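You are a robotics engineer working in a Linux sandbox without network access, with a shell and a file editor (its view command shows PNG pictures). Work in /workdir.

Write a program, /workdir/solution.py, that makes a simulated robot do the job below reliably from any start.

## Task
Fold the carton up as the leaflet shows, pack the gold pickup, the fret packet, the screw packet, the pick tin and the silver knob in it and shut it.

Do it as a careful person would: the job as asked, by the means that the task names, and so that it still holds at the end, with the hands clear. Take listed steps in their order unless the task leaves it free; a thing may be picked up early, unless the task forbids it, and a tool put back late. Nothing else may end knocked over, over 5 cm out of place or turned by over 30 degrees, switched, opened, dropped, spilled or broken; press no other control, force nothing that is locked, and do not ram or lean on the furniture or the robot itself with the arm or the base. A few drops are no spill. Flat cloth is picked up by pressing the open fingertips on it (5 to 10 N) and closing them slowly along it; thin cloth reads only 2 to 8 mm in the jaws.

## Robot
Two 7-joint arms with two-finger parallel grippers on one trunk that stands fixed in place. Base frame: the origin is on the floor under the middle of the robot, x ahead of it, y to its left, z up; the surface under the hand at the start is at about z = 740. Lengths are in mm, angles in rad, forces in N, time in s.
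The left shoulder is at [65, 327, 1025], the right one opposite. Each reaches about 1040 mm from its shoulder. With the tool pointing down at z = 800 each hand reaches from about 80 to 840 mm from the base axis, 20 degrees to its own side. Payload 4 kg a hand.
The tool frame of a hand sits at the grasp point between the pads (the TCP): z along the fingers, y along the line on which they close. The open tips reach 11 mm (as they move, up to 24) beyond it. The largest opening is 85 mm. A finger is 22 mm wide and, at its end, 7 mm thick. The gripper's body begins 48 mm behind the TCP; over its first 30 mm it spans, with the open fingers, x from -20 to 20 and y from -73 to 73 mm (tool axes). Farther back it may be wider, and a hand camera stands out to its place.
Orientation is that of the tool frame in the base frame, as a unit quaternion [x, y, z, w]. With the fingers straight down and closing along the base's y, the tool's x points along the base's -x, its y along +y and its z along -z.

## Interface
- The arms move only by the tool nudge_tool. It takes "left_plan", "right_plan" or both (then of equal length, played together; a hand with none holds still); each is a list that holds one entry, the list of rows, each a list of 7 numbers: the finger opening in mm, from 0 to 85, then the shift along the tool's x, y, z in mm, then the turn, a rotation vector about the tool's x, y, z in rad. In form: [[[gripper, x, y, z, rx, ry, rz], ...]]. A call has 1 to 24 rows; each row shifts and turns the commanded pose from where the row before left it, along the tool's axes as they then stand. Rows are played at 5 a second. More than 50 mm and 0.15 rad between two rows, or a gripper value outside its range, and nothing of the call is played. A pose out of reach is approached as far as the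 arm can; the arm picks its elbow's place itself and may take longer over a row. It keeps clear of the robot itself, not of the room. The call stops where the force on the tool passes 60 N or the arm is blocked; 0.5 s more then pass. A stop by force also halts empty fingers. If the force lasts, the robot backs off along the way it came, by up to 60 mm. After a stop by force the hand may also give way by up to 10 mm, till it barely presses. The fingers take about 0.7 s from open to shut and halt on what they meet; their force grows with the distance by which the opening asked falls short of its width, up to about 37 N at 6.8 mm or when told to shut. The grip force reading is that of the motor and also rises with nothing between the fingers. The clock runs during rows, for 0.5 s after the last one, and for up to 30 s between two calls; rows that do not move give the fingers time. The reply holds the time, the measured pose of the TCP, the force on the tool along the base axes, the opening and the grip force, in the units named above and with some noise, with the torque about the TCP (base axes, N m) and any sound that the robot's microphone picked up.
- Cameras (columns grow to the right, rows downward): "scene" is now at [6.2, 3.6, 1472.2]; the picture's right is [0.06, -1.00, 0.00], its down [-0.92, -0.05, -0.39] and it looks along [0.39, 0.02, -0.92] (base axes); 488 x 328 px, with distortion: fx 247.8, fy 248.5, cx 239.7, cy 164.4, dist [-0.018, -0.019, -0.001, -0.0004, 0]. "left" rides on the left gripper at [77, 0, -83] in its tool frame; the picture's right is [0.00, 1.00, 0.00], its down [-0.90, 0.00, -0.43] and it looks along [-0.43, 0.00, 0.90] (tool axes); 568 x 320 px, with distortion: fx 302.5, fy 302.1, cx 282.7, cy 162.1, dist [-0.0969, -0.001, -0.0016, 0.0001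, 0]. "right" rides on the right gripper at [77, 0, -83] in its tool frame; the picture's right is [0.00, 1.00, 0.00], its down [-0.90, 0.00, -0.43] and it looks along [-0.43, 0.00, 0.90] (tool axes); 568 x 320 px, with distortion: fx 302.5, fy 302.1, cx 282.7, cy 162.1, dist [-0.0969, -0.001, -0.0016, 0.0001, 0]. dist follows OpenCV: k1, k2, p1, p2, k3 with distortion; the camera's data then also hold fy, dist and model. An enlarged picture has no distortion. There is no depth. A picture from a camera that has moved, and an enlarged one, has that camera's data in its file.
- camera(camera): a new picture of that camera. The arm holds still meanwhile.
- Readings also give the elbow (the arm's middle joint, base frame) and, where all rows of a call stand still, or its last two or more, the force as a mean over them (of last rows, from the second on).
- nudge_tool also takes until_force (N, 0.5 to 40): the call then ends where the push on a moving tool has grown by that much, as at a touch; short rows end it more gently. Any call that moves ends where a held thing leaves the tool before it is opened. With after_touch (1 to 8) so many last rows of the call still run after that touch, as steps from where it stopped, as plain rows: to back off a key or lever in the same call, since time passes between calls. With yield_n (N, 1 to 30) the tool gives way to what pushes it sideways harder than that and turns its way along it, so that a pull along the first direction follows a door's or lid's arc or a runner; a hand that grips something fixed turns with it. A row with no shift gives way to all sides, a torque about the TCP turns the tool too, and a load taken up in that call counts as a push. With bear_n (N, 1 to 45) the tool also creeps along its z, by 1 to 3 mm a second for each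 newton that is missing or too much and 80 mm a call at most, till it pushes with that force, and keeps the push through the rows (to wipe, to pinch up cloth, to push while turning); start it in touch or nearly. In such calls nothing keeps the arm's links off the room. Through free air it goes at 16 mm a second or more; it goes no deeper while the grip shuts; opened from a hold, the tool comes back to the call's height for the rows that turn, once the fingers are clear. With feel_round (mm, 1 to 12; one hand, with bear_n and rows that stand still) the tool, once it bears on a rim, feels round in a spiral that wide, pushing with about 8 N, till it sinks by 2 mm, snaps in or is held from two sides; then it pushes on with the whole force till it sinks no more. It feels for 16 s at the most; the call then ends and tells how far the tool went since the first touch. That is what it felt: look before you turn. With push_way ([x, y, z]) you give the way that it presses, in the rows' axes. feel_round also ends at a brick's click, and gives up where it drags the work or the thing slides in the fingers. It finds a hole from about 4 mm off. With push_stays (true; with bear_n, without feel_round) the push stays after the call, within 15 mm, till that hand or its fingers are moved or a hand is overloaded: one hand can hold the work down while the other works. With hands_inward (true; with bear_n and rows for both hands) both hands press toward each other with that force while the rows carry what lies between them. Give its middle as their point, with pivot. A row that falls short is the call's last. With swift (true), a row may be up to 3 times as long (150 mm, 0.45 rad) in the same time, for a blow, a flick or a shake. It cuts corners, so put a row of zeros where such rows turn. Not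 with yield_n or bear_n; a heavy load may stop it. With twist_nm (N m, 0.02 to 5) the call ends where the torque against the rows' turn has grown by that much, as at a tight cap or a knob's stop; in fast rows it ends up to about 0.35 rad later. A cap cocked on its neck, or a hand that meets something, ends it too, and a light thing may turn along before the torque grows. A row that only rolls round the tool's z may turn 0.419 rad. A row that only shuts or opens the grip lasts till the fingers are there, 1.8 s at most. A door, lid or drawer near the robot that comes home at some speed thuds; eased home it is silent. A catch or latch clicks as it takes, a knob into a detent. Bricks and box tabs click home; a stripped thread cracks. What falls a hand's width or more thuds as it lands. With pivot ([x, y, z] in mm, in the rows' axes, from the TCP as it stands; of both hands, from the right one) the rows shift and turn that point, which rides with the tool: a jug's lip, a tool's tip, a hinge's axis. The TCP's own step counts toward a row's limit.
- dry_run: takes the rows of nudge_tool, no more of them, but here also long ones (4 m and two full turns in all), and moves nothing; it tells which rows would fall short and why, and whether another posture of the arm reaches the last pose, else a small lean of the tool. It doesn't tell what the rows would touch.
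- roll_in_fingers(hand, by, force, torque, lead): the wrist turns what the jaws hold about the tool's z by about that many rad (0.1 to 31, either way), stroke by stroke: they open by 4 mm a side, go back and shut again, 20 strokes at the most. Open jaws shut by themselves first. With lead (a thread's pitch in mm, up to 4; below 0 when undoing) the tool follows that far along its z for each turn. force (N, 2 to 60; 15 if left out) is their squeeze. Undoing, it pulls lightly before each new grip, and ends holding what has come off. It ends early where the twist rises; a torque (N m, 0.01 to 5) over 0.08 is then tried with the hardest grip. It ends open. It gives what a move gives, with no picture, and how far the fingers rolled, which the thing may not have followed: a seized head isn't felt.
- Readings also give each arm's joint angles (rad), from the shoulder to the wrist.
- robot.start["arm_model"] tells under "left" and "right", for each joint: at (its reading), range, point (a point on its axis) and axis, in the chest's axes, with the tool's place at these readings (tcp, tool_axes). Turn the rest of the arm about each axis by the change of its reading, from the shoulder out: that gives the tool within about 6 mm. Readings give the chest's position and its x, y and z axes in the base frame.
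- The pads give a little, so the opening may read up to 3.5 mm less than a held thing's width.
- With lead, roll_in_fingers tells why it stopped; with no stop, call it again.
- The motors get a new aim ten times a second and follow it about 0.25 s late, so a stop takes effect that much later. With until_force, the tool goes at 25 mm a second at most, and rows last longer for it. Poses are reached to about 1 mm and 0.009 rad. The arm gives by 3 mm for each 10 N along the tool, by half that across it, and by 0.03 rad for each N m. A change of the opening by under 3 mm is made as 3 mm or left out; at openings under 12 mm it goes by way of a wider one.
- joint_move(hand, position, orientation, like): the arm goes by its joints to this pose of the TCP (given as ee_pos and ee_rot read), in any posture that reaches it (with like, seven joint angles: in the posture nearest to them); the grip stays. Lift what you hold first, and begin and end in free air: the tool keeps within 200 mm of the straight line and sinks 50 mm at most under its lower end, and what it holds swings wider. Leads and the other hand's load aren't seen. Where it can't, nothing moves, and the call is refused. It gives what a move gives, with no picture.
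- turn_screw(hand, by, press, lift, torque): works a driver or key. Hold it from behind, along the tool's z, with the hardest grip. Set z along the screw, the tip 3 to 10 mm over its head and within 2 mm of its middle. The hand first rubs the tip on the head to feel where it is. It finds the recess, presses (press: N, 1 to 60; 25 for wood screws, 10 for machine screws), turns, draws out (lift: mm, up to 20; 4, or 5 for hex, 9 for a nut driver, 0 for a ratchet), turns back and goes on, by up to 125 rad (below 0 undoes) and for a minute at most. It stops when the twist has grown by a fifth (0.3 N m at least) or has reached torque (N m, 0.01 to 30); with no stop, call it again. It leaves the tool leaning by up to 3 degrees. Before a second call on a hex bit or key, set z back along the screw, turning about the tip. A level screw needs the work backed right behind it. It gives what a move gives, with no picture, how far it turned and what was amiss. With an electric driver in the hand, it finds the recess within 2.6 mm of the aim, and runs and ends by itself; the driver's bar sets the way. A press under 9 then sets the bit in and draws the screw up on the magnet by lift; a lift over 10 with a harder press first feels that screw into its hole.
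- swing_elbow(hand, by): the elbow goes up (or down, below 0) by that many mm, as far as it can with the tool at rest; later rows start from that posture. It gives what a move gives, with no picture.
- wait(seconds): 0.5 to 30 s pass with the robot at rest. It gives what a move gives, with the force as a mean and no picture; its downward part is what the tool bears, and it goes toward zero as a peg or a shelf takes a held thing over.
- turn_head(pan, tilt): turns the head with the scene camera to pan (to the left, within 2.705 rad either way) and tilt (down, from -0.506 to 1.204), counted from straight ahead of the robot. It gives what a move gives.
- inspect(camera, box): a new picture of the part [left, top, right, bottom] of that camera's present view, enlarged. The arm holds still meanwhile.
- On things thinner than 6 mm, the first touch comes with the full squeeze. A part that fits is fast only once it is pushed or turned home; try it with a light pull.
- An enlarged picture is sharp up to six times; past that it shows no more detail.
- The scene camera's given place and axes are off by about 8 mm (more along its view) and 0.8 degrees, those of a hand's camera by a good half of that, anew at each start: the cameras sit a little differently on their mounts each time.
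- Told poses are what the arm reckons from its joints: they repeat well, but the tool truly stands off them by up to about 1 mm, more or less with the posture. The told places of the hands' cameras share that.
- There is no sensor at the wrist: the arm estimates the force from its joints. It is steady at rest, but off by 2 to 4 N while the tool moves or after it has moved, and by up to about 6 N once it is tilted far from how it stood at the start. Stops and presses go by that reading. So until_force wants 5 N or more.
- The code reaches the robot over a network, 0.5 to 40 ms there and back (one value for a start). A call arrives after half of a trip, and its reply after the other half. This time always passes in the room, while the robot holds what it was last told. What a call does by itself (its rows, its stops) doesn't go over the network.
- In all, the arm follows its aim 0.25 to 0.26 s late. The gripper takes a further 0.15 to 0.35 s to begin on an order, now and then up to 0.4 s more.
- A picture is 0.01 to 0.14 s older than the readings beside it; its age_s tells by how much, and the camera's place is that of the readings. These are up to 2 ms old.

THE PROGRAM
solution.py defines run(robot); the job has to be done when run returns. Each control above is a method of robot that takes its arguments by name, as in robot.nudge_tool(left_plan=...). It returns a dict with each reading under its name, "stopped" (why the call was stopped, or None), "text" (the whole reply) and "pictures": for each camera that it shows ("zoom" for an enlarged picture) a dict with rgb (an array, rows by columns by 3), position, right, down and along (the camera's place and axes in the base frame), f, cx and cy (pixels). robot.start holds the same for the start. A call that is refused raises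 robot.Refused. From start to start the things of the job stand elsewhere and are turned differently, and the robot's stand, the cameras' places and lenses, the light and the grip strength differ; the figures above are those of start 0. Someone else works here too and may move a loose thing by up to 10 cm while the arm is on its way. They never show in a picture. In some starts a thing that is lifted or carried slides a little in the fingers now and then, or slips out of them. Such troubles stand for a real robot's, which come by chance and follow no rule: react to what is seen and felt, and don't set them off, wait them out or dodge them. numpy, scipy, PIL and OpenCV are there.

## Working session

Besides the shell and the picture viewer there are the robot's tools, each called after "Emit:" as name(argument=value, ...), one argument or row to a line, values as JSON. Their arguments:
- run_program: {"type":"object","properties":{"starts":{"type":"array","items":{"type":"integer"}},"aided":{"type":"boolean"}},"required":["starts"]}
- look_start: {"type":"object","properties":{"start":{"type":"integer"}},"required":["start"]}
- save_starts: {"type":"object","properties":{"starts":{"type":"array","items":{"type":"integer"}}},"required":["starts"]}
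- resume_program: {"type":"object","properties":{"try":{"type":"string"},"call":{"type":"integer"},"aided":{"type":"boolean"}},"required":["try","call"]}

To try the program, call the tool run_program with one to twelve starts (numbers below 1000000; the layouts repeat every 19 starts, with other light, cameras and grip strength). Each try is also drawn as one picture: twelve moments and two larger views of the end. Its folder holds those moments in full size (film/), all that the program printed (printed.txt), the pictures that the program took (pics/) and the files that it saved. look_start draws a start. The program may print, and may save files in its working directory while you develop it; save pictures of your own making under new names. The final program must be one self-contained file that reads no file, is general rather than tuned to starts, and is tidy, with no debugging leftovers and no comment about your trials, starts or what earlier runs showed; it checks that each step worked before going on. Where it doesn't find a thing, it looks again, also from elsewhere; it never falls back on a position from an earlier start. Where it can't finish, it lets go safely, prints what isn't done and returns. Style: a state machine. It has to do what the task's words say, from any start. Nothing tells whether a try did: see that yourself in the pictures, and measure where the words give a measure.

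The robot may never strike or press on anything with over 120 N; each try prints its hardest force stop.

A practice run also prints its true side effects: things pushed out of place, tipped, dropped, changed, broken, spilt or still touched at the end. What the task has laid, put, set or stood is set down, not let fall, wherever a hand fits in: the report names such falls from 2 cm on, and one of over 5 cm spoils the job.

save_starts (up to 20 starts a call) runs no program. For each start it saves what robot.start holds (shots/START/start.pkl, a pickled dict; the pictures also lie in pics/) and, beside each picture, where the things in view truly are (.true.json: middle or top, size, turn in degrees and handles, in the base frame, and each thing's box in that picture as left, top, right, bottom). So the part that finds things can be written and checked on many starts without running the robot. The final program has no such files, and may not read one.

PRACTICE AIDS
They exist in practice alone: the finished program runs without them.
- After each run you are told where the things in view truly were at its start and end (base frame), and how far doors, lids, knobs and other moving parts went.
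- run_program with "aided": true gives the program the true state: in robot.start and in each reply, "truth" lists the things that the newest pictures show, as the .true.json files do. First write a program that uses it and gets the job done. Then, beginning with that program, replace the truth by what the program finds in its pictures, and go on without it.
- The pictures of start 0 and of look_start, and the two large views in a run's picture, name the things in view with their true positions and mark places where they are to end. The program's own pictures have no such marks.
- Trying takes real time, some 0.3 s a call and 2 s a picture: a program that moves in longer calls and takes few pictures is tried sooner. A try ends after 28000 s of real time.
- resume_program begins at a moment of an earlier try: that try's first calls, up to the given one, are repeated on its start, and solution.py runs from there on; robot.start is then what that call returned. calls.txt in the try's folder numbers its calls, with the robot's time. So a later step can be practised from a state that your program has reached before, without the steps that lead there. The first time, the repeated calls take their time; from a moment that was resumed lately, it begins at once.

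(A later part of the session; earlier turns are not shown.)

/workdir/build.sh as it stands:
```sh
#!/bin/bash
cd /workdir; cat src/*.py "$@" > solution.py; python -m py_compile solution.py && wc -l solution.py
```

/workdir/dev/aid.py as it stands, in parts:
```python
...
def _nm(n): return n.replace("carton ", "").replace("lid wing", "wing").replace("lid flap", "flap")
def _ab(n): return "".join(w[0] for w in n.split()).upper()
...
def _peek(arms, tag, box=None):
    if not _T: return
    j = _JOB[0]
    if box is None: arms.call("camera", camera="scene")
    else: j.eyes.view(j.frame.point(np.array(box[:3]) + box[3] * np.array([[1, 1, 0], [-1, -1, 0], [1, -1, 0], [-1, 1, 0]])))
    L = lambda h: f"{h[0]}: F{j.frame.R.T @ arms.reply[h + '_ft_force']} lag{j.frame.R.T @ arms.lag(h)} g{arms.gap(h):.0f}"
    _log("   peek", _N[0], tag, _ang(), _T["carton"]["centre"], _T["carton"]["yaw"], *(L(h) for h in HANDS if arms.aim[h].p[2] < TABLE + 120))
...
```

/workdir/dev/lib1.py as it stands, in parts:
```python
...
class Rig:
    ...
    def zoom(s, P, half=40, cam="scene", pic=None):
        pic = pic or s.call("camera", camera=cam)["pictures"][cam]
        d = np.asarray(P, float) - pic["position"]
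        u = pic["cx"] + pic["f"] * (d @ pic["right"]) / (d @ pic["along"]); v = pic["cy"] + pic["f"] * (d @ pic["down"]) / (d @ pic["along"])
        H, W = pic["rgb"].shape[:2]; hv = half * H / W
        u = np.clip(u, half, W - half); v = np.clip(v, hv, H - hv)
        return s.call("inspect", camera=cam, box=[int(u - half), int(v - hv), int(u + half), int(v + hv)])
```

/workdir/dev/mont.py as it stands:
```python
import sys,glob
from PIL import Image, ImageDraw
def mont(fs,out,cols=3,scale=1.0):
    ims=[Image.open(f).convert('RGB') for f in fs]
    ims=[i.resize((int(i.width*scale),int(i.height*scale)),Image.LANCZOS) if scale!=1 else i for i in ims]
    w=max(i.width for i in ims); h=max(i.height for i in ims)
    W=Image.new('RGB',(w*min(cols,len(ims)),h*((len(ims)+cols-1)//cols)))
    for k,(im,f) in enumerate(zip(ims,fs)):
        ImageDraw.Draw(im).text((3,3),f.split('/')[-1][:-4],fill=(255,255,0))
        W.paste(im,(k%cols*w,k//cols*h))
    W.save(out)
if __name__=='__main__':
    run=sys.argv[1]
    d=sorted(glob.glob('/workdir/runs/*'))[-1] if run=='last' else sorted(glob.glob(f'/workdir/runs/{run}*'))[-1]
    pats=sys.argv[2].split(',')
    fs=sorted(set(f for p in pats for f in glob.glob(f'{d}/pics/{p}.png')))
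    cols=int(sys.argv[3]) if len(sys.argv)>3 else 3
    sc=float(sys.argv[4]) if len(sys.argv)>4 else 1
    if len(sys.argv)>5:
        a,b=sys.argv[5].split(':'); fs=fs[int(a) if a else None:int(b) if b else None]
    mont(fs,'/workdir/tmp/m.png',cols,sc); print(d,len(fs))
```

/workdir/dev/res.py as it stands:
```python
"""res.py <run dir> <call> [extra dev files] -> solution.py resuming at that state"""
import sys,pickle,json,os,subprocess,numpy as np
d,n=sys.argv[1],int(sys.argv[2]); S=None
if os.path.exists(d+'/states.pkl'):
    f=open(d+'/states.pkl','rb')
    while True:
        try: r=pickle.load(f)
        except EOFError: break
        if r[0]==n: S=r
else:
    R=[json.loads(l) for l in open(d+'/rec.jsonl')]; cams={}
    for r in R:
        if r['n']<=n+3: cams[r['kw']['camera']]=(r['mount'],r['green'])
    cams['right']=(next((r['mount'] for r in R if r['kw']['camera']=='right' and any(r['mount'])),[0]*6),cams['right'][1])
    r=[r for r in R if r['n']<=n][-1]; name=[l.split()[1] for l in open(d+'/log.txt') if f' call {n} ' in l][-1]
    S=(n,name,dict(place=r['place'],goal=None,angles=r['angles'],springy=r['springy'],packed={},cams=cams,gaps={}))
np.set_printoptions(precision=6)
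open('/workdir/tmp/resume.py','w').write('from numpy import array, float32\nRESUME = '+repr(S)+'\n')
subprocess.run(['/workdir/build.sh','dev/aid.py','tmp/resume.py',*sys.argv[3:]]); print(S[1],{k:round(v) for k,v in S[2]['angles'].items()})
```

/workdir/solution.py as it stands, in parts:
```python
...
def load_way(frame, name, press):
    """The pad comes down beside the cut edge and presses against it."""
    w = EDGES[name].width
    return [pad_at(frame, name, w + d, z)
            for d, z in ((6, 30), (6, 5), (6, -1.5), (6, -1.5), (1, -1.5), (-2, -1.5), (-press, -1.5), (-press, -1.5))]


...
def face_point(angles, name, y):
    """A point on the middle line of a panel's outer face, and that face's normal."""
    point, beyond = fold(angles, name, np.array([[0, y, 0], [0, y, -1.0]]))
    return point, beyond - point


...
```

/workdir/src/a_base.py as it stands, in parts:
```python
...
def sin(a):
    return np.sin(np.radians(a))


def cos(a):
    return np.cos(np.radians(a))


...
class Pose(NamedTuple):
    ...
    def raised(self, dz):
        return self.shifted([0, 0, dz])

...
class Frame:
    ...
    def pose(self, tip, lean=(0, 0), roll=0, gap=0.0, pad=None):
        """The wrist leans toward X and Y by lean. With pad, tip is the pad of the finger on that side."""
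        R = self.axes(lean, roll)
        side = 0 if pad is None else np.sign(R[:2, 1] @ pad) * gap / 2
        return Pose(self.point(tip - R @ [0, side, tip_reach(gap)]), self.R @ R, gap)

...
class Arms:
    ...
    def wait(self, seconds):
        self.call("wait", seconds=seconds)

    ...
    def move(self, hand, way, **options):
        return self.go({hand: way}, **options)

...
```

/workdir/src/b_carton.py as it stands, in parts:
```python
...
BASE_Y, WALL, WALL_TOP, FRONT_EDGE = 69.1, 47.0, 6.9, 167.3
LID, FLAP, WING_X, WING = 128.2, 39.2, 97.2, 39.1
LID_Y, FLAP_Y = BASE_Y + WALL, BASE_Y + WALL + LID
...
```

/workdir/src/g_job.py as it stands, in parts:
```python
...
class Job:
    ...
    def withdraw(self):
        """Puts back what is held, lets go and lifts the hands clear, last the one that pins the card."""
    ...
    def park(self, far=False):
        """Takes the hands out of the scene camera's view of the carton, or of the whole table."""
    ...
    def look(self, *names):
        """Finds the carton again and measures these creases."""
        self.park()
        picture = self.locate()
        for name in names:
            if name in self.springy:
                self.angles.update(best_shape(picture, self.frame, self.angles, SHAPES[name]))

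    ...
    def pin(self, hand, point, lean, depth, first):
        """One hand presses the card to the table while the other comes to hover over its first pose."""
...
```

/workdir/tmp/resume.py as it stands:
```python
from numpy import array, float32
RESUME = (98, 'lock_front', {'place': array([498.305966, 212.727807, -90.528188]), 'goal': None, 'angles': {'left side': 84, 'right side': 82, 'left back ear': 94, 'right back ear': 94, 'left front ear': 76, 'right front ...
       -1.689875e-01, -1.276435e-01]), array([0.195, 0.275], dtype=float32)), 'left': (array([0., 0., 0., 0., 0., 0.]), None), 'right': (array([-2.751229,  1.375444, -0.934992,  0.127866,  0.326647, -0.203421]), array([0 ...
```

View /workdir/tmp/m.png

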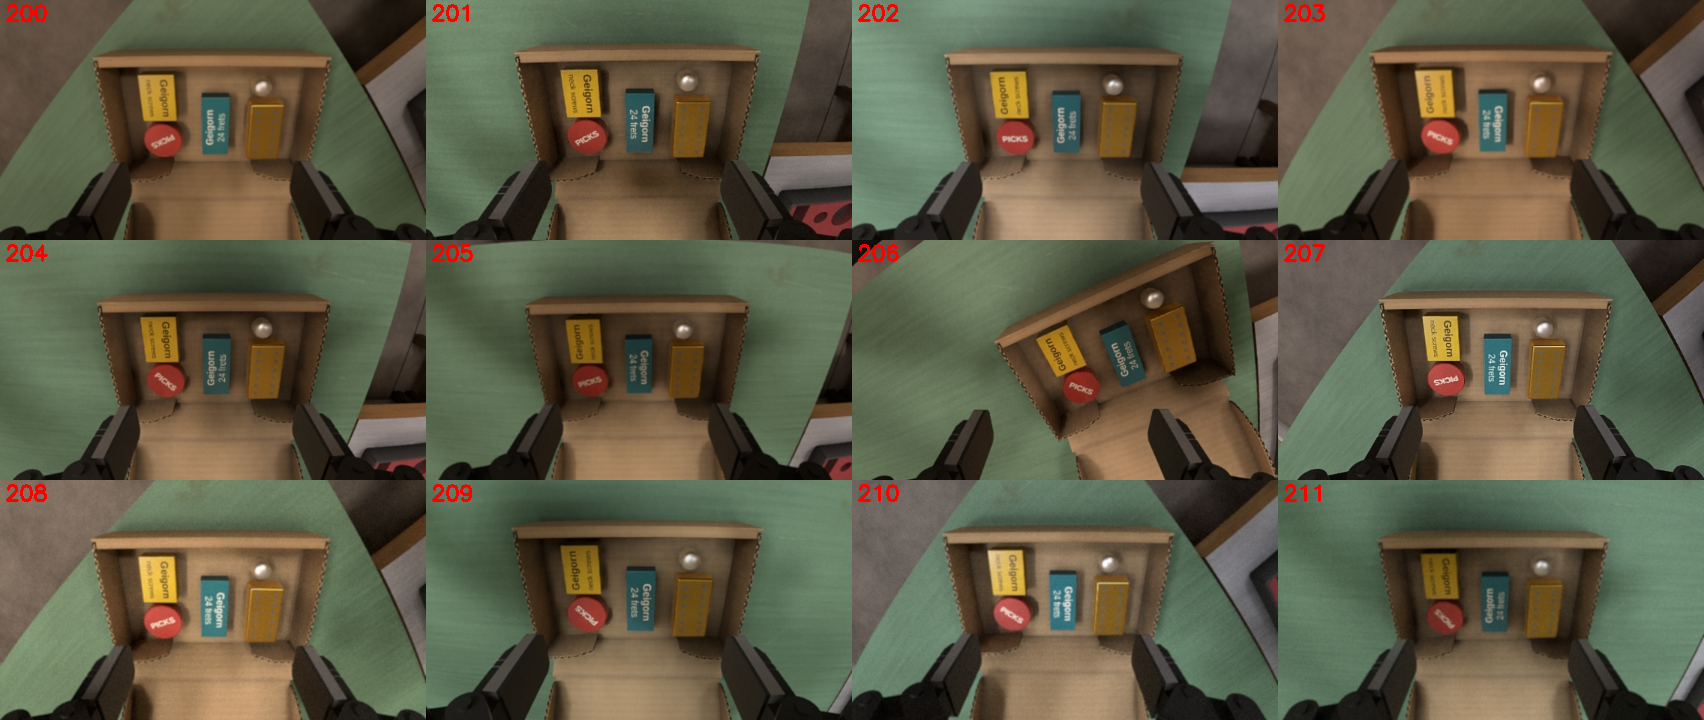

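```bash
cd /workdir; python - <<'E'
import glob,cv2,numpy as np
ims=[]
for d in sorted(glob.glob('runs/067_start*')):
    f=sorted(glob.glob(d+'/pics/*zoom.png'))[-1]
    im=cv2.imread(f); im=cv2.resize(im,(340,260)); cv2.putText(im,d[-3:],(5,20),0,0.7,(0,0,255),2); ims.append(im)
cv2.imwrite('tmp/m.png',np.vstack([np.hstack(ims[i:i+4]) for i in range(0,12,4)]))
E
grep -l -i leaflet runs/00*/printed.txt 2>/dev/null | head; ls runs | head -8; ls runs/001*/pics runs/002*/pics | head -40; ls *.png dev 2>/dev/null
```

```text
002_start11
003_start11
004_start14
005_start14
006_start14
006_start33
007_start14
008_start14
runs/002_start11/pics:
000_left.json
000_left.png
000_right.json
000_right.png
000_scene.json
000_scene.png
002_scene.json
002_scene.png
dev:
aid.py
chk.py
clear.py
col.py
ds.py
e1.py
e10.py
e11.py
e12.py
e13.py
e14.py
e15.py
e16.py
e17.py
e18.py
e19.py
e2.py
e20.py
e21.py
e3.py
e4.py
e5.py
e6.py
e7.py
e8.py
e9.py
ed.py
kin.py
lagl.py
lib0.py
lib1.py
mock.py
mock2.py
mock3.py
mont.py
opt.py
paths.py
rect.py
res.py
s1.py
t1.py
t10.py
t11.py
t12.py
t2.py
t3.py
t4.py
t5.py
t6.py
t7.py
t8.py
t9.py
top.py
x1.py
x2.py
x3.py
x4.py
x5.py
x6.py
x7.pyls: cannot access 'runs/001*/pics': No such file or directory
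```

View /workdir/tmp/m.png

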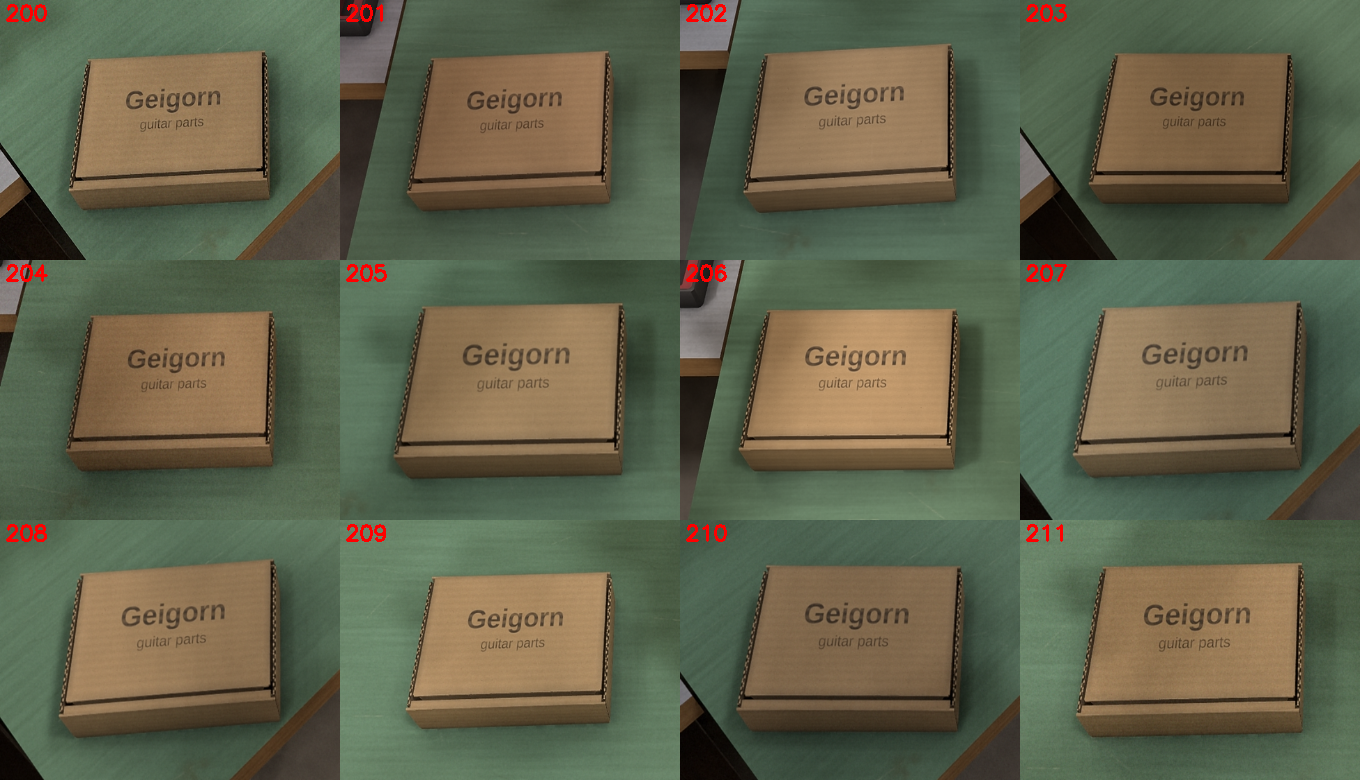

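```bash
cd /workdir; ls runs/003_start11/pics runs/004_start14/pics | head -40; grep -n inspect runs/00[2-4]*/calls.txt | head; ls start0/pics; ls
```

```text
runs/003_start11/pics:
000_left.json
000_left.png
000_right.json
000_right.png
000_scene.json
000_scene.png
002_zoom.json
002_zoom.png
003_zoom.json
003_zoom.png
004_zoom.json
004_zoom.png
005_zoom.json
005_zoom.png
006_zoom.json
006_zoom.png
007_zoom.json
007_zoom.png
008_zoom.json
008_zoom.png

runs/004_start14/pics:
000_left.json
000_left.png
000_right.json
000_right.png
000_scene.json
000_scene.png
003_left.json
003_left.png
006_left.json
006_left.png
008_left.json
008_left.png
010_left.json
010_left.png
035_scene.json
035_scene.png
036_zoom.json
runs/003_start11/calls.txt:2:2 1.3 s inspect
runs/003_start11/calls.txt:3:3 1.3 s inspect
runs/003_start11/calls.txt:4:4 1.4 s inspect
runs/003_start11/calls.txt:5:5 1.4 s inspect
runs/003_start11/calls.txt:6:6 1.5 s inspect
runs/003_start11/calls.txt:7:7 1.5 s inspect
runs/003_start11/calls.txt:8:8 1.6 s inspect
runs/004_start14/calls.txt:30:30 38.6 s inspect
runs/004_start14/calls.txt:33:33 41.8 s inspect
runs/004_start14/calls.txt:36:36 45.0 s inspect
000_left.json
000_left.png
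000_right.json
000_right.png
000_scene.json
000_scene.png
__pycache__
bak
build.sh
dev
lg
pics
runs
shots
solution.py
src
start0
tmp
```

```bash
cd /workdir; python dev/mont.py 003 '*zoom' 3 0.8
```

```text
/workdir/runs/003_start11 7
```

View /workdir/tmp/m.png

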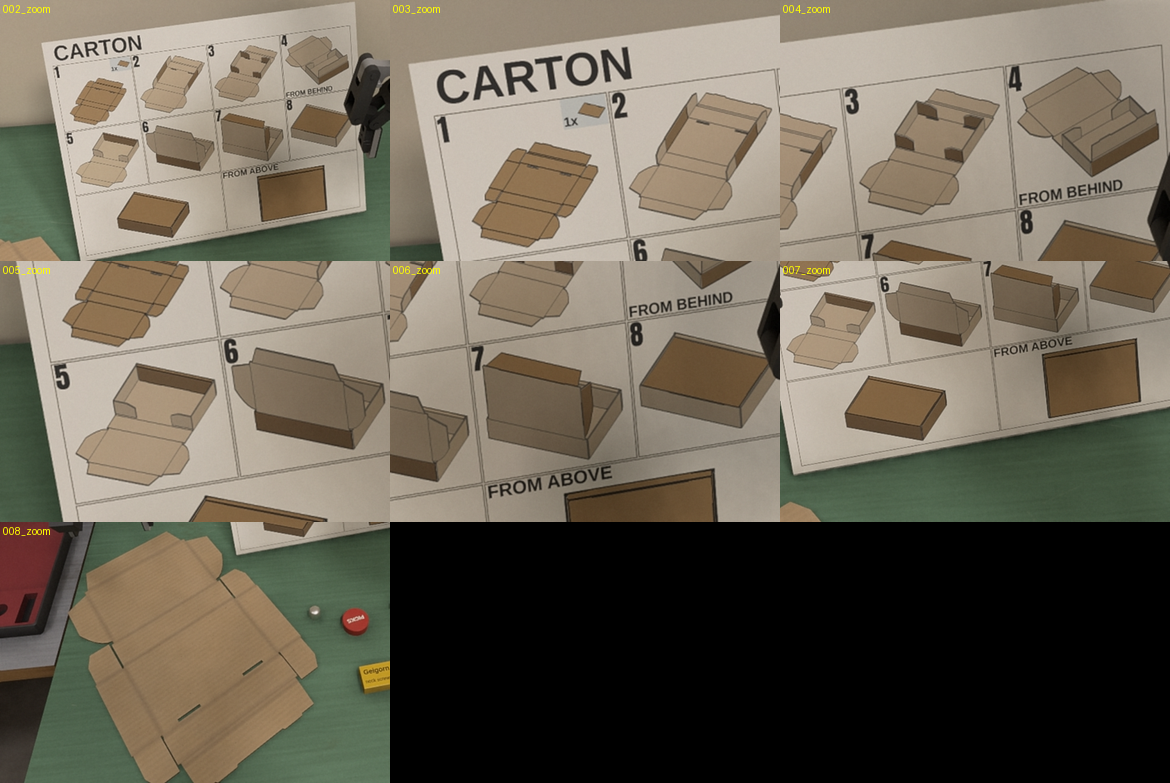

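```bash
cd /workdir; sed -n 1,252p src/c_vision.py
```

```text
# ---------------------------------------------------------------- pictures

class Camera:
    """What has been learnt about a camera: its true seat on the mount and how it renders the table."""

    def __init__(self, spread):
        self.mount, self.spread, self.green = np.zeros(6), np.repeat(spread, 3), None


class Picture:
    def __init__(self, data, camera):
        self.data, self.camera = data, camera
        self.axes = np.array([data["right"], data["down"], data["along"]], float)
        rgb = cv2.GaussianBlur(np.asarray(data["rgb"], np.float32), (0, 0), 0.7) + 4
        self.light = rgb.sum(2)
        red, green, blue = cv2.split(np.log(rgb))
        tone = np.dstack([green - red, green - blue])
        if camera.green is None:
            camera.green = self.commonest_green(tone)
        self.tone = tone - camera.green
        self.table = np.hypot(self.tone[..., 0] / 0.13, self.tone[..., 1] / 0.16) < 1
        self.card = np.hypot((self.tone[..., 0] + 0.41) / 0.17, (self.tone[..., 1] - 0.07) / 0.2) < 1

    @staticmethod
    def commonest_green(tone):
        a, b = tone.reshape(-1, 2).T
        counts, across, down = np.histogram2d(a, b, 50, [[0.04, 0.54], [0.1, 0.6]])
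        i, j = np.unravel_index(ndimage.gaussian_filter(counts, 2).argmax(), counts.shape)
        return np.array([across[i], down[j]], np.float32) + 0.005

    def seat(self, mount=None):
        mount = self.camera.mount if mount is None else mount
        return self.data["position"] + mount[:3] @ self.axes, turn(*mount[3:]) @ self.axes

    def project(self, points, mount=None):
        position, axes = self.seat(mount)
        d = (points - position) @ axes.T
        x, y = np.moveaxis(d[..., :2] / np.maximum(d[..., 2:], 1), -1, 0)
        k1, k2, p1, p2, k3 = self.data.get("dist", np.zeros(5))
        r = np.minimum(x * x + y * y, 2)
        x, y = x * k + 2 * p1 * x * y + p2 * (r + 2 * x * x), y * k + p1 * (r + 2 * y * y) + 2 * p2 * x * y
        return np.stack([self.data["cx"] + self.data["f"] * x,
                         self.data["cy"] + self.data.get("fy", self.data["f"]) * y], -1)

    def cast(self, points, height=0.0):
        """Where the rays through these points meet a level plane over the table."""
        position = self.seat()[0]
        return position + (points - position) * (TABLE + height - position[2]) / (points[..., 2:] - position[2])

    def ground(self, pixel, height):
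        """The point at this height over the table that a pixel shows."""
        position, axes = self.seat()
        aim = np.array(pixel, float)
        for _ in range(4):
            point = position + np.r_[(aim - [self.data["cx"], self.data["cy"]]) / self.data["f"], 1] @ axes * 100
            aim += pixel - self.project(point)
        return self.cast(point, height)

    def scale(self, point):
        """Pixels to the mm at a point."""
        position, axes = self.seat()
        return self.data["f"] / ((point - position) @ axes[2])

    @staticmethod
    def sample(image, pixels, outside=0.0):
        return cv2.remap(image.astype(np.float32), pixels.astype(np.float32), None, cv2.INTER_LINEAR,
                         borderValue=outside)

    def cover(self, solids):
        """The mask of convex solids given by their corners."""
        return hulls(self.table.shape, [self.project(s) for s in solids])


def hulls(shape, polygons):
    mask = np.zeros(shape, np.uint8)
    for corners in polygons:
        hull = cv2.convexHull(np.round(16 * np.clip(corners, -1e4, 1e4)).astype(np.int32))
        cv2.fillConvexPoly(mask, hull, 1, shift=4)
    return mask


CELL = 4.0
GRID_X, GRID_Y = np.arange(100, 1100, CELL), np.arange(-640, 640, CELL)
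GRID = np.stack(np.broadcast_arrays(GRID_X[:, None], GRID_Y, TABLE), -1)


def cells(points):
    """Column and row of points in the table's grid."""
    return (points[..., 1::-1] - [GRID_Y[0], GRID_X[0]]) / CELL


def search_carton(picture, angles, guess, yaws):
    """The place at which the carton's shape best matches the card seen against the table."""
    seen = picture.sample(picture.card * 1.0 - picture.table, picture.project(GRID))
    half, best = 90, (-np.inf, None)
    seen = np.pad(seen, half)
    for yaw in yaws:
        frame = Frame(*guess[:2], yaw)
        shape = hulls((2 * half + 1,) * 2,
                      [cells(picture.cast(frame.point(s))) - cells(frame.origin) + half for s in slabs(angles)])
        template = 2.0 * shape - cv2.dilate(shape, np.ones((11, 11), np.uint8))
        _, score, _, (j, i) = cv2.minMaxLoc(cv2.matchTemplate(seen, template.astype(np.float32), cv2.TM_CCORR))
        best = max(best, (score / abs(template).sum(), (GRID_X[i], GRID_Y[j], yaw)))
    return np.array(best[1], float), best[0]


def outline_marks(picture, frame, angles, names, span):
    """Pairs points on the outline of these panels with the border of the table's colour nearby.

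    Gives the points in the carton's frame, the pixels found, the outward normals and the number sought.
    """
    points, normals = [], []
    for name in names:
        flat, ways = rim(PANELS[name].outline, 5)
        low, high, ahead = (fold(angles, name, prism(p, z)) for p, z in ((flat, 0), (flat, CARD), (flat + ways, 0)))
        a, b, c = (picture.project(frame.point(p)) for p in (low, high, ahead))
        across = (c - a)[:, ::-1] * [1, -1] / np.linalg.norm(c - a + 1e-9, axis=1, keepdims=True)
        for n in (across, -across):
            points.append(np.where(((b - a) * n).sum(1, keepdims=True) > 0, high, low))
            normals.append(n)
    points, normals = np.vstack(points), np.vstack(normals)
    pixels, scale = picture.project(frame.point(points)), picture.scale(frame.origin)
    cover = picture.cover([frame.point(s) for s in slabs(angles)])
    beyond = pixels[:, None] + normals[:, None] * np.array([[2.0], [2 + 3 * scale], [2 + 6 * scale]])
    outer = picture.sample(cover, beyond, 1).max(1) < 0.5
    points, normals, pixels = points[outer], normals[outer], pixels[outer]
    if not len(points):
        return points, pixels, normals, 0

    steps = np.arange(-round(span * scale) - 4, round(span * scale) + 4.1, 0.5)
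    line = pixels[:, None] + steps[:, None] * normals[:, None]
    greenness = np.clip(picture.sample(picture.tone[..., 0], line), -0.5, 0.1)
    rise = ndimage.gaussian_filter1d(greenness, 2, order=1)
    table, card = picture.sample(picture.table, line), picture.sample(picture.card, line)
    rise *= (np.roll(table, -6, 1) > 0.5) & (np.roll(np.maximum(card, greenness < -0.25), 6, 1) > 0.5)
    rise[:, :7] = rise[:, -7:] = 0
    found = rise.max(1) > 0.02
    peak = np.clip(rise - 0.6 * rise.max(1, keepdims=True), 0, None)
    peak *= abs(np.arange(len(steps)) - rise.argmax(1)[:, None]) < 5
    offset = peak[found] @ steps / peak[found].sum(1)
    return points[found], pixels[found] + offset[:, None] * normals[found], normals[found], len(found)


def fit_outline(pictures, place, angles, names=tuple(PANELS), free_place=True, free_mount=False, spans=(12, 5, 3)):
    """Fits the carton's place, the camera's seat or both to the outline in pictures of one camera.

    Gives the place and the share of the outline that was met within 2 mm.
    """
    camera = pictures[0].camera
    values = np.r_[place, camera.mount, 0.0]
    free = np.r_[[free_place] * 3, [free_mount] * 6, True]

    def misses(v):
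        frame = Frame(*v[:3])
        return np.concatenate([((p.project(frame.point(points), v[3:9]) - pixels) * normals).sum(1)
                               / p.scale(frame.origin) + v[9] for p, (points, pixels, normals, _) in zip(pictures, marks)])

    def residuals(x):
        values[free] = x
        miss = misses(values)
        return np.r_[miss / (1 + (miss / (span / 4)) ** 2) ** 0.25 / 2, values[3:9] / camera.spread, values[9],
                     (values[:3] - place) / 100]

    for span in spans:
        marks = [outline_marks(p, Frame(*values[:3]), angles, names, span) for p in pictures]
        values[free] = optimize.least_squares(residuals, values[free], method="trf", x_scale="jac", max_nfev=15).x
        camera.mount = values[3:9].copy()
    return values[:3], (abs(misses(values)) < 2).sum() / max(20, sum(m[3] for m in marks))


def paint(picture, frame, angles, names, canvas):
    """Draws panels into a picture of labels and one of nearness. Panels that lie in one plane share a label."""
    labels, nearest = canvas
    for name in names:
        root = name
        while root != "base" and abs(angles.get(root, 0)) < 8:
            root = PANELS[root].parent
        corners = frame.point(fold(angles, name, prism(PANELS[name].outline, 0, CARD)))
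        pixels, nearness = picture.project(corners), picture.scale(corners)
        low, high = (np.clip(p, 0, labels.shape[::-1]).astype(int) for p in (pixels.min(0), pixels.max(0) + 2))
        window = np.s_[low[1]:high[1], low[0]:high[0]]
        if (high <= low).any():
            continue
        rows, columns = np.ogrid[window]
        whole = np.arange(len(corners))
        for part, label in zip([whole, *np.split(whole, 2)], np.array([100, 1, 1]) + list(PANELS).index(root)):
            a, b, c = np.linalg.lstsq(np.c_[pixels[part], np.ones(len(part))], nearness[part], rcond=None)[0]
            near = np.clip(a * columns + b * rows + c, nearness.min(), nearness.max())
            shown = (hulls(near.shape, [pixels[part] - low]) > 0) & (near > nearest[window])
            labels[window][shown], nearest[window][shown] = label, near[shown]
    return canvas


def best_shape(picture, frame, angles, shapes):
    """Of these settings of some creases, the one whose edges and outline best match the picture."""
    moving = []
    for name, panel in PANELS.items():
        if name in shapes[0] or panel.parent in moving:
            moving.append(name)
    blank = np.zeros(picture.light.shape, np.uint8), np.zeros(picture.light.shape)
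    still = paint(picture, frame, angles, [name for name in PANELS if name not in moving], blank)
    shading, hue = (ndimage.gaussian_gradient_magnitude(i, 0.7) for i in (np.log(picture.light), picture.tone[..., 0]))
    edges = np.minimum(np.maximum(shading * ~picture.table, hue) / 0.07, 1) - 0.3
    card = 0.2 * (picture.card * 1.0 - picture.table)

    def score(shape):
        labels = paint(picture, frame, {**angles, **shape}, moving, [layer.copy() for layer in still])[0]
        lines = cv2.morphologyEx(labels, cv2.MORPH_GRADIENT, np.ones((2, 2), np.uint8))
        return edges[lines > 0].sum() + card[labels > 0].sum()

    return max(shapes, key=score)


class Eyes:
    def __init__(self, arms):
        self.arms, self.whole = arms, None
        self.cameras = {"scene": Camera([6.0, 0.7]), "left": Camera([4.0, 0.4]), "right": Camera([4.0, 0.4])}

    def shoot(self, name):
        return Picture(self.arms.call("camera", camera=name)["pictures"][name], self.cameras[name])

    def turn_head(self, pan, tilt):
        self.arms.call("turn_head", pan=pan, tilt=tilt)
        self.whole = self.shoot("scene")

    def view(self, points, tiles=1):
        """An enlarged scene picture round these points, put together from tiles by tiles parts."""
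        limit = np.array(self.whole.table.shape[::-1])
        pixels = np.clip(self.whole.project(points), 0, limit)
        size = limit * np.clip(np.ptp(pixels, axis=0) / limit, 0.2, 1).max()
        corner = np.clip((pixels.min(0) + pixels.max(0) - size) / 2, 0, limit - size)
        parts = []
        for index in np.ndindex(tiles, tiles):
            box = np.r_[corner + size * index / tiles - 3, corner + size * np.add(index, 1) / tiles + 3]
            box = np.clip(box, 0, np.r_[limit, limit]).astype(int).tolist()
            parts.append(self.arms.call("inspect", camera="scene", box=box)["pictures"]["zoom"])
        return Picture(self.stitch(parts), self.cameras["scene"])

    @staticmethod
    def stitch(parts):
        f = parts[0]["f"]
        starts = np.array([[-p["cx"], -p["cy"]] for p in parts]) * [[f / p["f"]] for p in parts]
        ends = starts + [np.array(p["rgb"].shape[1::-1]) * f / p["f"] for p in parts]
        low = starts.min(0)
        canvas = np.zeros((*(ends.max(0) - low).astype(int)[::-1], 3), np.uint8)
        for part, start in zip(parts, starts):
            cv2.warpAffine(np.asarray(part["rgb"], np.uint8), np.c_[np.eye(2) * f / part["f"], start - low],
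                           canvas.shape[1::-1], canvas, borderMode=cv2.BORDER_TRANSPARENT)
        return {**parts[0], "rgb": canvas, "cx": -low[0], "cy": -low[1]}
```

```bash
cd /workdir; sed -n 72,178p src/f_plan.py; grep -n "^== \(crease_lid\|raise_lid\|pack\)" runs/064_start1{25,54,61}/log.txt | head -30
```

```text
    clear: list
    headroom: list
    carried: list
    extremes: list


def strip(a, b):
    return list(np.linspace(a, b, int(np.linalg.norm(np.subtract(b, a)) / 15) + 2))


HOME = Frame(0, 0, 0)
BLANK_SITE = Site((465, 165, -90), (440, 20, -106), (530, 270, -76),
                  clear=strip((-180, -110), (-180, 110)) + strip((180, -110), (180, 110)) + strip((0, -195), (40, -195)),
                  headroom=strip((-200, 190), (200, 190)),
                  carried=[(5, -180), (35, -180), (-162, 0), (-162, 30), (162, 0), (162, 30), (-95, -90), (95, -90),
                           (-110, 230), (110, 230)],
                  extremes=[("right", ear_way(HOME, 1, 1, [140])[0]), ("left", ear_way(HOME, -1, -1, [90])[0]),
                            ("left", HOME.pose([-3, 45, 0], (-3, 30))), ("right", under_way(HOME, "inner wall")[1])])
BOX_SITE = Site((395, 180, -90), (360, 40, -102), (430, 270, -78),
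                clear=strip((-160, 100), (-160, 220)) + strip((160, 100), (160, 220)) + strip((-60, 305), (0, 305)),
                headroom=strip((-90, 340), (70, 340)) + strip((-240, 230), (240, 230)),
                carried=[(-100, -68), (100, -68), (-148, 182), (-148, 208), (148, 182), (148, 208), (-30, 297)],
                extremes=[("left", behind_lid(HOME, -30, [14], 22, 0)[0]), ("right", HOME.pose([-58, 16, 30])),
                          ("right", flick_way(HOME, "right wing", 10)[2]), ("left", HOME.pose([-96, 130, 110], (4, -37))),
                          ("right", HOME.pose([0, -85, 15], (12, -12)))])


class Route:
    """The best place for a stage of the work and a clear way there for the carton."""

    def __init__(self, table, site, goal=None):
        self.table, self.site, start = table, site, table.frame.place
        shape = footprint(table.solids)
        border = max(cv2.findContours(shape, cv2.RETR_EXTERNAL, cv2.CHAIN_APPROX_NONE)[0], key=len)[::4, 0]
        self.border = table.frame.local(GRID[border[:, 1], border[:, 0]])[:, :2]
        self.to_items = np.min([*table.to_item.values(), np.full(shape.shape, 1e3)], 0)
        steps = np.array([10.0, 10.0, 4.0])
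        origin = start if goal is None else goal
        ranges = [o + d * np.arange(np.floor((min(a, s) - o) / d) - 3, np.ceil((max(b, s) - o) / d) + 4)
                  for a, b, s, o, d in zip(site.least, site.most, start, origin, steps)]
        nodes = np.stack(np.meshgrid(*ranges, indexing="ij"), -1)
        index = np.arange(nodes[..., 0].size).reshape(nodes.shape[:3])
        nodes = nodes.reshape(-1, 3)
        a = np.concatenate([np.delete(index, -1, k).ravel() for k in range(3)])
        b = np.concatenate([np.delete(index, 0, k).ravel() for k in range(3)])
        toll = 1 + self.risk(nodes)
        graph = sparse.csr_matrix(((toll[a] + toll[b]) / 2, (a, b)), shape=(len(nodes),) * 2)
        first = np.linalg.norm((nodes - start) / steps, axis=1).argmin()
        cost, before = sparse.csgraph.dijkstra(graph, False, first, return_predecessors=True)
        if goal is None:
            ends = np.flatnonzero(((nodes >= site.least) & (nodes <= site.most)).all(1))
            way = [ends[np.argmin(0.05 * cost[ends] + self.unfitness(nodes[ends]))]]
        else:
            way = [np.linalg.norm(nodes - goal, axis=1).argmin()]
        while way[-1] != first:
            way.append(before[way[-1]])
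        self.way, self.goal = nodes[way[::-1]], nodes[way[0]]

    def risk(self, places):
        border = placed(places, self.border)
        fixed, loose, edge = (lookup(f, border).min(-1) for f in (self.table.low, self.to_items, self.table.edge))
        return np.maximum(0, 22 - fixed) ** 2 + 0.5 * np.maximum(0, 18 - loose) + 0.3 * np.maximum(0, -40 - edge)

    def unfitness(self, places):
        table, site = self.table, self.site
        clear = placed(places, np.vstack([self.border, site.clear]))
        lacks = [18 - lookup(table.low, clear), 12 - lookup(table.tall, placed(places, site.headroom)),
                 12 - lookup(table.edge, placed(places, site.carried))]
        for hand, pose in site.extremes:
            wrist = pose.drawn(WRIST).p
            over = placed(places, [wrist[:2]])
            stretch = np.hypot(np.linalg.norm(over - SHOULDER[hand][:2], axis=-1), wrist[2] - SHOULDER[hand][2])
            lacks += [stretch - MOST_STRETCH, LEAST_STRETCH - stretch, TRUNK - np.linalg.norm(over, axis=-1),
                      UPPER_ARM - np.linalg.norm(over - SHOULDER[OTHER[hand]][:2], axis=-1)]
        crowding = sum(np.clip(20 - lookup(field, clear).min(-1), 0, 10) for field in table.to_item.values())
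        return ((((places - site.ideal) / [20, 45, 6]) ** 2).sum(-1) + 0.4 * crowding
                + sum(0.15 * np.maximum(0, lack.max(-1)) ** 2 for lack in lacks))

    def leg(self, longest):
        """The farthest place on the way that a straight move of this length reaches as safely."""
        start, risks = self.table.frame.place, self.risk(self.way)
        for i in range(len(self.way) - 1, 0, -1):
            if self.risk(np.linspace(start, self.way[i], 15)).max() <= risks[:i + 1].max() + 2:
                break
        else:
            i = min(1, len(self.way) - 1)
        move = self.way[i] - start
        return start + move * min(1, longest / max(travel(move), 1))

    def swept(self):
        """The cells that the carton and the hands will need."""
        last = np.vstack([self.border, self.site.clear])
        return footprint([*placed(self.way, self.border), placed(self.goal, last)])

    def in_the_way(self):
        """The things that the carton would come nearer to than is safe."""
        last = placed(self.goal, np.vstack([self.border, self.site.clear]))
        inside = footprint([self.table.frame.point(prism(self.border, 0))])
        names = []
        for name, field in self.table.to_item.items():
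            gaps = lookup(field, placed(self.way, self.border)).min(-1)
            on_card = lookup(inside, self.table.items[name].place) and gaps[0] > 14
            if on_card or lookup(field, last).min() < 10 or gaps.min() < min(6, gaps[0] - 3):
                names.append(name)
        return names


runs/064_start125/log.txt:134:== crease_lid call 147 t=320
runs/064_start125/log.txt:140:== crease_lid call 156 t=352
runs/064_start125/log.txt:147:== crease_lid call 165 t=384
runs/064_start125/log.txt:155:== crease_lid call 173 t=403
runs/064_start125/log.txt:163:== raise_lid call 175 t=408
runs/064_start125/log.txt:167:== raise_lid call 185 t=441
runs/064_start125/log.txt:171:== pack call 187 t=445
runs/064_start125/log.txt:179:== pack call 204 t=474
runs/064_start125/log.txt:187:== pack call 221 t=499
runs/064_start125/log.txt:196:== pack call 238 t=527
runs/064_start125/log.txt:204:== pack call 256 t=560
runs/064_start125/log.txt:212:== pack call 274 t=592
runs/064_start154/log.txt:135:== crease_lid call 163 t=358
runs/064_start154/log.txt:141:== crease_lid call 172 t=391
runs/064_start154/log.txt:148:== crease_lid call 181 t=423
runs/064_start154/log.txt:156:== crease_lid call 189 t=442
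runs/064_start154/log.txt:164:== raise_lid call 191 t=446
runs/064_start154/log.txt:168:== raise_lid call 201 t=479
runs/064_start154/log.txt:172:== pack call 203 t=482
runs/064_start154/log.txt:180:== pack call 220 t=509
runs/064_start154/log.txt:188:== pack call 237 t=535
runs/064_start154/log.txt:196:== pack call 254 t=564
runs/064_start154/log.txt:204:== pack call 271 t=590
runs/064_start154/log.txt:212:== pack call 289 t=624
runs/064_start161/log.txt:116:== crease_lid call 128 t=280
runs/064_start161/log.txt:122:== crease_lid call 137 t=314
runs/064_start161/log.txt:129:== crease_lid call 146 t=345
runs/064_start161/log.txt:137:== crease_lid call 154 t=363
runs/064_start161/log.txt:145:== raise_lid call 156 t=367
runs/064_start161/log.txt:149:== raise_lid call 166 t=402
```

```bash
cd /workdir; cat > tmp/x.py <<'E'
def _ang(): return " ".join(f"{_ab(_nm(n))}={t['now']:.0f}" for n, t in sorted(_seen.items()) if abs(t.get("now", 0)) > 1.5 and any(w in n for w in ("back wall", "lid")))
B = (0, 120, 90, 150)
def behind_flap(frame, back, lid, flap, r, lean):
    point, _ = face_point({"back wall": back, "lid": lid, "flap": flap}, "flap", FLAP_Y + r)
    return frame.pose(point + [-30, 0, 0], (0, lean), 90, 36, (0, 1))
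def _main(j, state):
    j.look()
    frame, arms = j.frame, j.arms
    press = 7
    load = load_way(frame, "flap", press)
    j.pin("right", (40, -15), (20, -20), 14, load[0])
    arms.move("left", load); _peek(arms, "load", B)
    R = FLAP_Y + FLAP - BASE_Y
    for a, r, lean in ((4, R - press, 6.5), (8, R - press, 6.5), (14, R - press, 10), (20, R - press - 2, 16), (26, R - 14, 20), (34, R - 20, 22), (45, R - 22, 22), (58, R - 22, 22), (70, R - 22, 22), (82, R - 22, 22), (92, R - 22, 22), (100, R - 22, 22), (108, R - 22, 22)):
        arms.move("left", [frame.pose([-30, BASE_Y + r * cos(a), r * sin(a)], (0, lean), 90, 36, (0, 1))], step=25); _peek(arms, a, B)
    arms.wait(5)
    way = [frame.pose([-30, BASE_Y + r * cos(a), r * sin(a)], (0, lean), 90, 36, (0, 1)) for a, r, lean in ((90, 192, 22), (70, 192, 22), (50, 192, 22), (40, 200, 22), (38, 230, 18))]
    arms.move("left", way + [way[-1].raised(90)], step=25)
    j.withdraw(); j.park(); _peek(arms, "rest", B)
E
python dev/res.py runs/064_start125 147 tmp/x.py
```

```text
1910 solution.py
crease_lid {'left side': 89, 'right side': 89, 'left back ear': 94, 'right back ear': 92, 'left front ear': 90, 'right front ear': 90, 'front wall': 90, 'wall top': 80, 'inner wall': 100}
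```

Emit:
resume_program(
  try="064_start125",
  call=147,
  aided=true,
)

```text
start 125: the program ran to its end; ended at 361 s after 38 calls; force stops 1, the hardest at 60 N; side effects: none; picture: runs/068_start125/film.png
truly, at the start (base frame, mm): carton middle [431.0, 157.0, 741.0], turned -57.0 degrees; gold pickup middle [485.0, -200.0, 751.0], turned 147.0 degrees; carton inside top [433.0, 158.0, 743.0], turned -57.0 degrees; fret packet middle [347.0, -183.0, 749.0], turned -162.0 degrees; screw packet middle [368.0, -115.0, 750.0], turned -85.0 degrees; pick tin middle [469.0, -96.0, 748.0], turned 103.0 degrees; silver knob middle [494.0, -30.0, 750.0], turned -160.0 degrees; carton lid middle [583.0, 255.0, 741.0], turned to -0.0 degrees (shut 90.0, open 0.0); carton back wall middle [509.0, 207.0, 741.0], turned to -0.0 degrees (shut 90.0, open 0.0); carton left lid wing middle [523.0, 353.0, 741.0], turned to 0.0 degrees (shut 90.0, open 0.0); carton left back ear middle [441.0, 312.0, 741.0], turned to 0.0 degrees (shut 90.0, open 0.0); carton lid flap middle [653.0, 300.0, 741.0], turned to 0.0 degrees (shut 90.0, open 0.0); thumbwheel post middle [440.0, -394.0, 760.0], turned -90.0 degrees; carton right lid wing middle [647.0, 160.0, 741.0], turned to 0.0 degrees (shut 90.0, open 0.0); carton right back ear middle [576.0, 102.0, 741.0], turned to 0.0 degrees (shut 90.0, open 0.0); amber volume knob middle [370.0, -375.0, 748.0], turned -90.0 degrees
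truly, at the end (base frame, mm): carton middle [383.0, 212.0, 742.0], turned -88.0 degrees; gold pickup middle [485.0, -200.0, 751.0], turned 147.0 degrees; carton inside top [384.0, 212.0, 743.0], turned -88.0 degrees; fret packet middle [347.0, -183.0, 749.0], turned -162.0 degrees; screw packet middle [368.0, -115.0, 750.0], turned -85.0 degrees; pick tin middle [469.0, -96.0, 748.0], turned 103.0 degrees; silver knob middle [494.0, -30.0, 750.0], turned -160.0 degrees; carton left side middle [379.0, 314.0, 765.0], turned to 89.2 degrees (shut 90.0, open 0.0); carton left back ear middle [443.0, 289.0, 765.0], turned to 96.0 degrees (shut 90.0, open 0.0); carton right side middle [386.0, 110.0, 765.0], turned to 88.9 degrees (shut 90.0, open 0.0); carton left lid wing middle [558.0, 332.0, 765.0], turned to 0.0 degrees (shut 90.0, open 0.0); carton right front ear middle [319.0, 137.0, 766.0], turned to 89.6 degrees (shut 90.0, open 0.0); carton right back ear middle [449.0, 138.0, 766.0], turned to 94.5 degrees (shut 90.0, open 0.0); carton wall top middle [317.0, 210.0, 789.0], turned to 85.6 degrees (shut 90.0, open 0.0); carton inner wall middle [320.0, 210.0, 766.0], turned to 93.5 degrees (shut 90.0, open 0.0); carton right lid wing middle [565.0, 103.0, 765.0], turned to 0.1 degrees (shut 90.0, open 0.0)
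truly, parts that move: carton lid turns from 90 (shut) to 0 (open) degrees: -0 at the start, -0.2 to 59.9 on the way, 59.8 at the end; carton back wall turns from 90 (shut) to 0 (open) degrees: -0 at the start, -0 to 9.7 on the way, 0 at the end; carton left lid wing turns from 90 (shut) to 0 (open) degrees: 0 at the start, 0 to 0 on the way, 0 at the end; carton left back ear turns from 90 (shut) to 0 (open) degrees: 0 at the start, -27.9 to 163.7 on the way, 96 at the end; carton lid flap turns from 90 (shut) to 0 (open) degrees: 0 at the start, 0 to 5.3 on the way, 1.1 at the end; carton right lid wing turns from 90 (shut) to 0 (open) degrees: 0 at the start, 0 to 0.1 on the way, 0.1 at the end; carton right back ear turns from 90 (shut) to 0 (open) degrees: 0 at the start, -17.5 to 161 on the way, 94.5 at the end; carton front wall turns from 90 (shut) to 0 (open) degrees: -0 at the start, -0.1 to 96.5 on the way, 89.4 at the end
79s  {}
```

```bash
cd /workdir; cat runs/$(ls runs | tail -1)/log.txt | cut -c1-190; python dev/mont.py last '*zoom' 5 0.6
```

```text
   post 149 [-75  43 -90 110  45  76 150] [ 69  24  42 100 -17  63 159] 
   fit [387.2 219.7 -88.8] share 1.00 err [-0.8 -0.3  0.2] tilt 0 | 
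   pin 151 right (40, -15) [-1.5  0.9 22.5] [ 73  46  15 106 -32   3 148] [ 155.  -42. 1316.]
   peek 153 load  [387.0, 221.0, 742.0] -88.0 l: F[-3.8  8.5  0.6] lag[-3.1  4.2  1.5] g37 r: F[-1.3 -1.5 22.4] lag[-3.3 -0.4 13.9] g0
   peek 155 4 L=3 [386.0, 221.0, 742.0] -88.0 l: F[-5.7  7.2 -1. ] lag[-3.2  3.7  1.5] g37 r: F[-1.2 -1.9 22.6] lag[-3.3 -0.4 13.9] g0
   peek 157 8 L=5 [386.0, 220.0, 742.0] -88.0 l: F[-3.8  7.3  0.2] lag[-3.   3.4  1.7] g37 r: F[-1.2 -1.9 22.5] lag[-3.2 -0.5 13.9] g0
   peek 159 14 BW=7 L=8 F=2 [386.0, 220.0, 742.0] -88.0 l: F[-4.   6.5 -0.1] lag[-2.7  2.8  0.8] g37 r: F[-1.4 -1.6 21.6] lag[-3.3 -0.6 13.8] g0
   peek 161 20 BW=10 L=12 F=3 [386.0, 220.0, 742.0] -88.0 l: F[-3.5  9.   1. ] lag[-2.8  3.3  2.6] g37 r: F[-1.7 -2.2 22.1] lag[-3.3 -0.6 13.7] g0
   peek 163 26 BW=5 L=25 F=5 [385.0, 220.0, 741.0] -88.0 l: F[-5.1  9.4  4.5] lag[-3.4  4.   3.9] g37 r: F[-1.4 -2.2 22.1] lag[-3.3 -1.1 13.7] g0
   peek 165 34 L=41 F=5 [385.0, 220.0, 741.0] -88.0 r: F[-1.1 -2.  21.8] lag[-3.3 -1.1 13.7] g0
   peek 167 45 L=54 F=5 [385.0, 220.0, 741.0] -88.0 r: F[-1.5 -2.2 22.1] lag[-3.4 -1.1 13.7] g0
   peek 169 58 BW=8 L=60 F=4 [385.0, 220.0, 742.0] -88.0 r: F[-1.5 -2.1 21.6] lag[-3.4 -1.1 13.6] g0
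   peek 171 70  [385.0, 220.0, 742.0] -88.0 r: F[-3.  -1.5 21. ] lag[-3.5 -1.  13.5] g0
   peek 173 82  [385.0, 220.0, 742.0] -88.0 r: F[-2.6 -1.8 21.6] lag[-3.5 -1.  13.5] g0
   peek 175 92  [385.0, 220.0, 742.0] -88.0 r: F[-2.6 -1.8 21.6] lag[-3.5 -1.  13.5] g0
   peek 177 100  [385.0, 220.0, 742.0] -88.0 r: F[-2.5 -1.8 21.7] lag[-3.6 -0.9 13.5] g0
   peek 179 108  [385.0, 220.0, 742.0] -88.0 r: F[-2.7 -1.8 21.5] lag[-3.6 -0.9 13.5] g0
   joints 181 _mv2:1886 < _main:1909 left [ -1.  61. -40.  23.  30. 118.  72.]
   joints 182 _mv2:1886 < withdraw:1210 < _main:1910 left [ -1.  61. -40.  23.  30. 118.  72.]
   joints 183 fly:196 < park:1232 < _pk:1872 < _main:1910 left [-68.  23. -63. 110.  23.  61. 175.]
   post 183 [-68  23 -63 110  23  61 175] [ 67  23  40 101 -17  63 159] 
   peek 184 rest  [383.0, 212.0, 742.0] -88.0
   peek 185 end  [383.0, 212.0, 742.0] -88.0
/workdir/runs/068_start125 17
```

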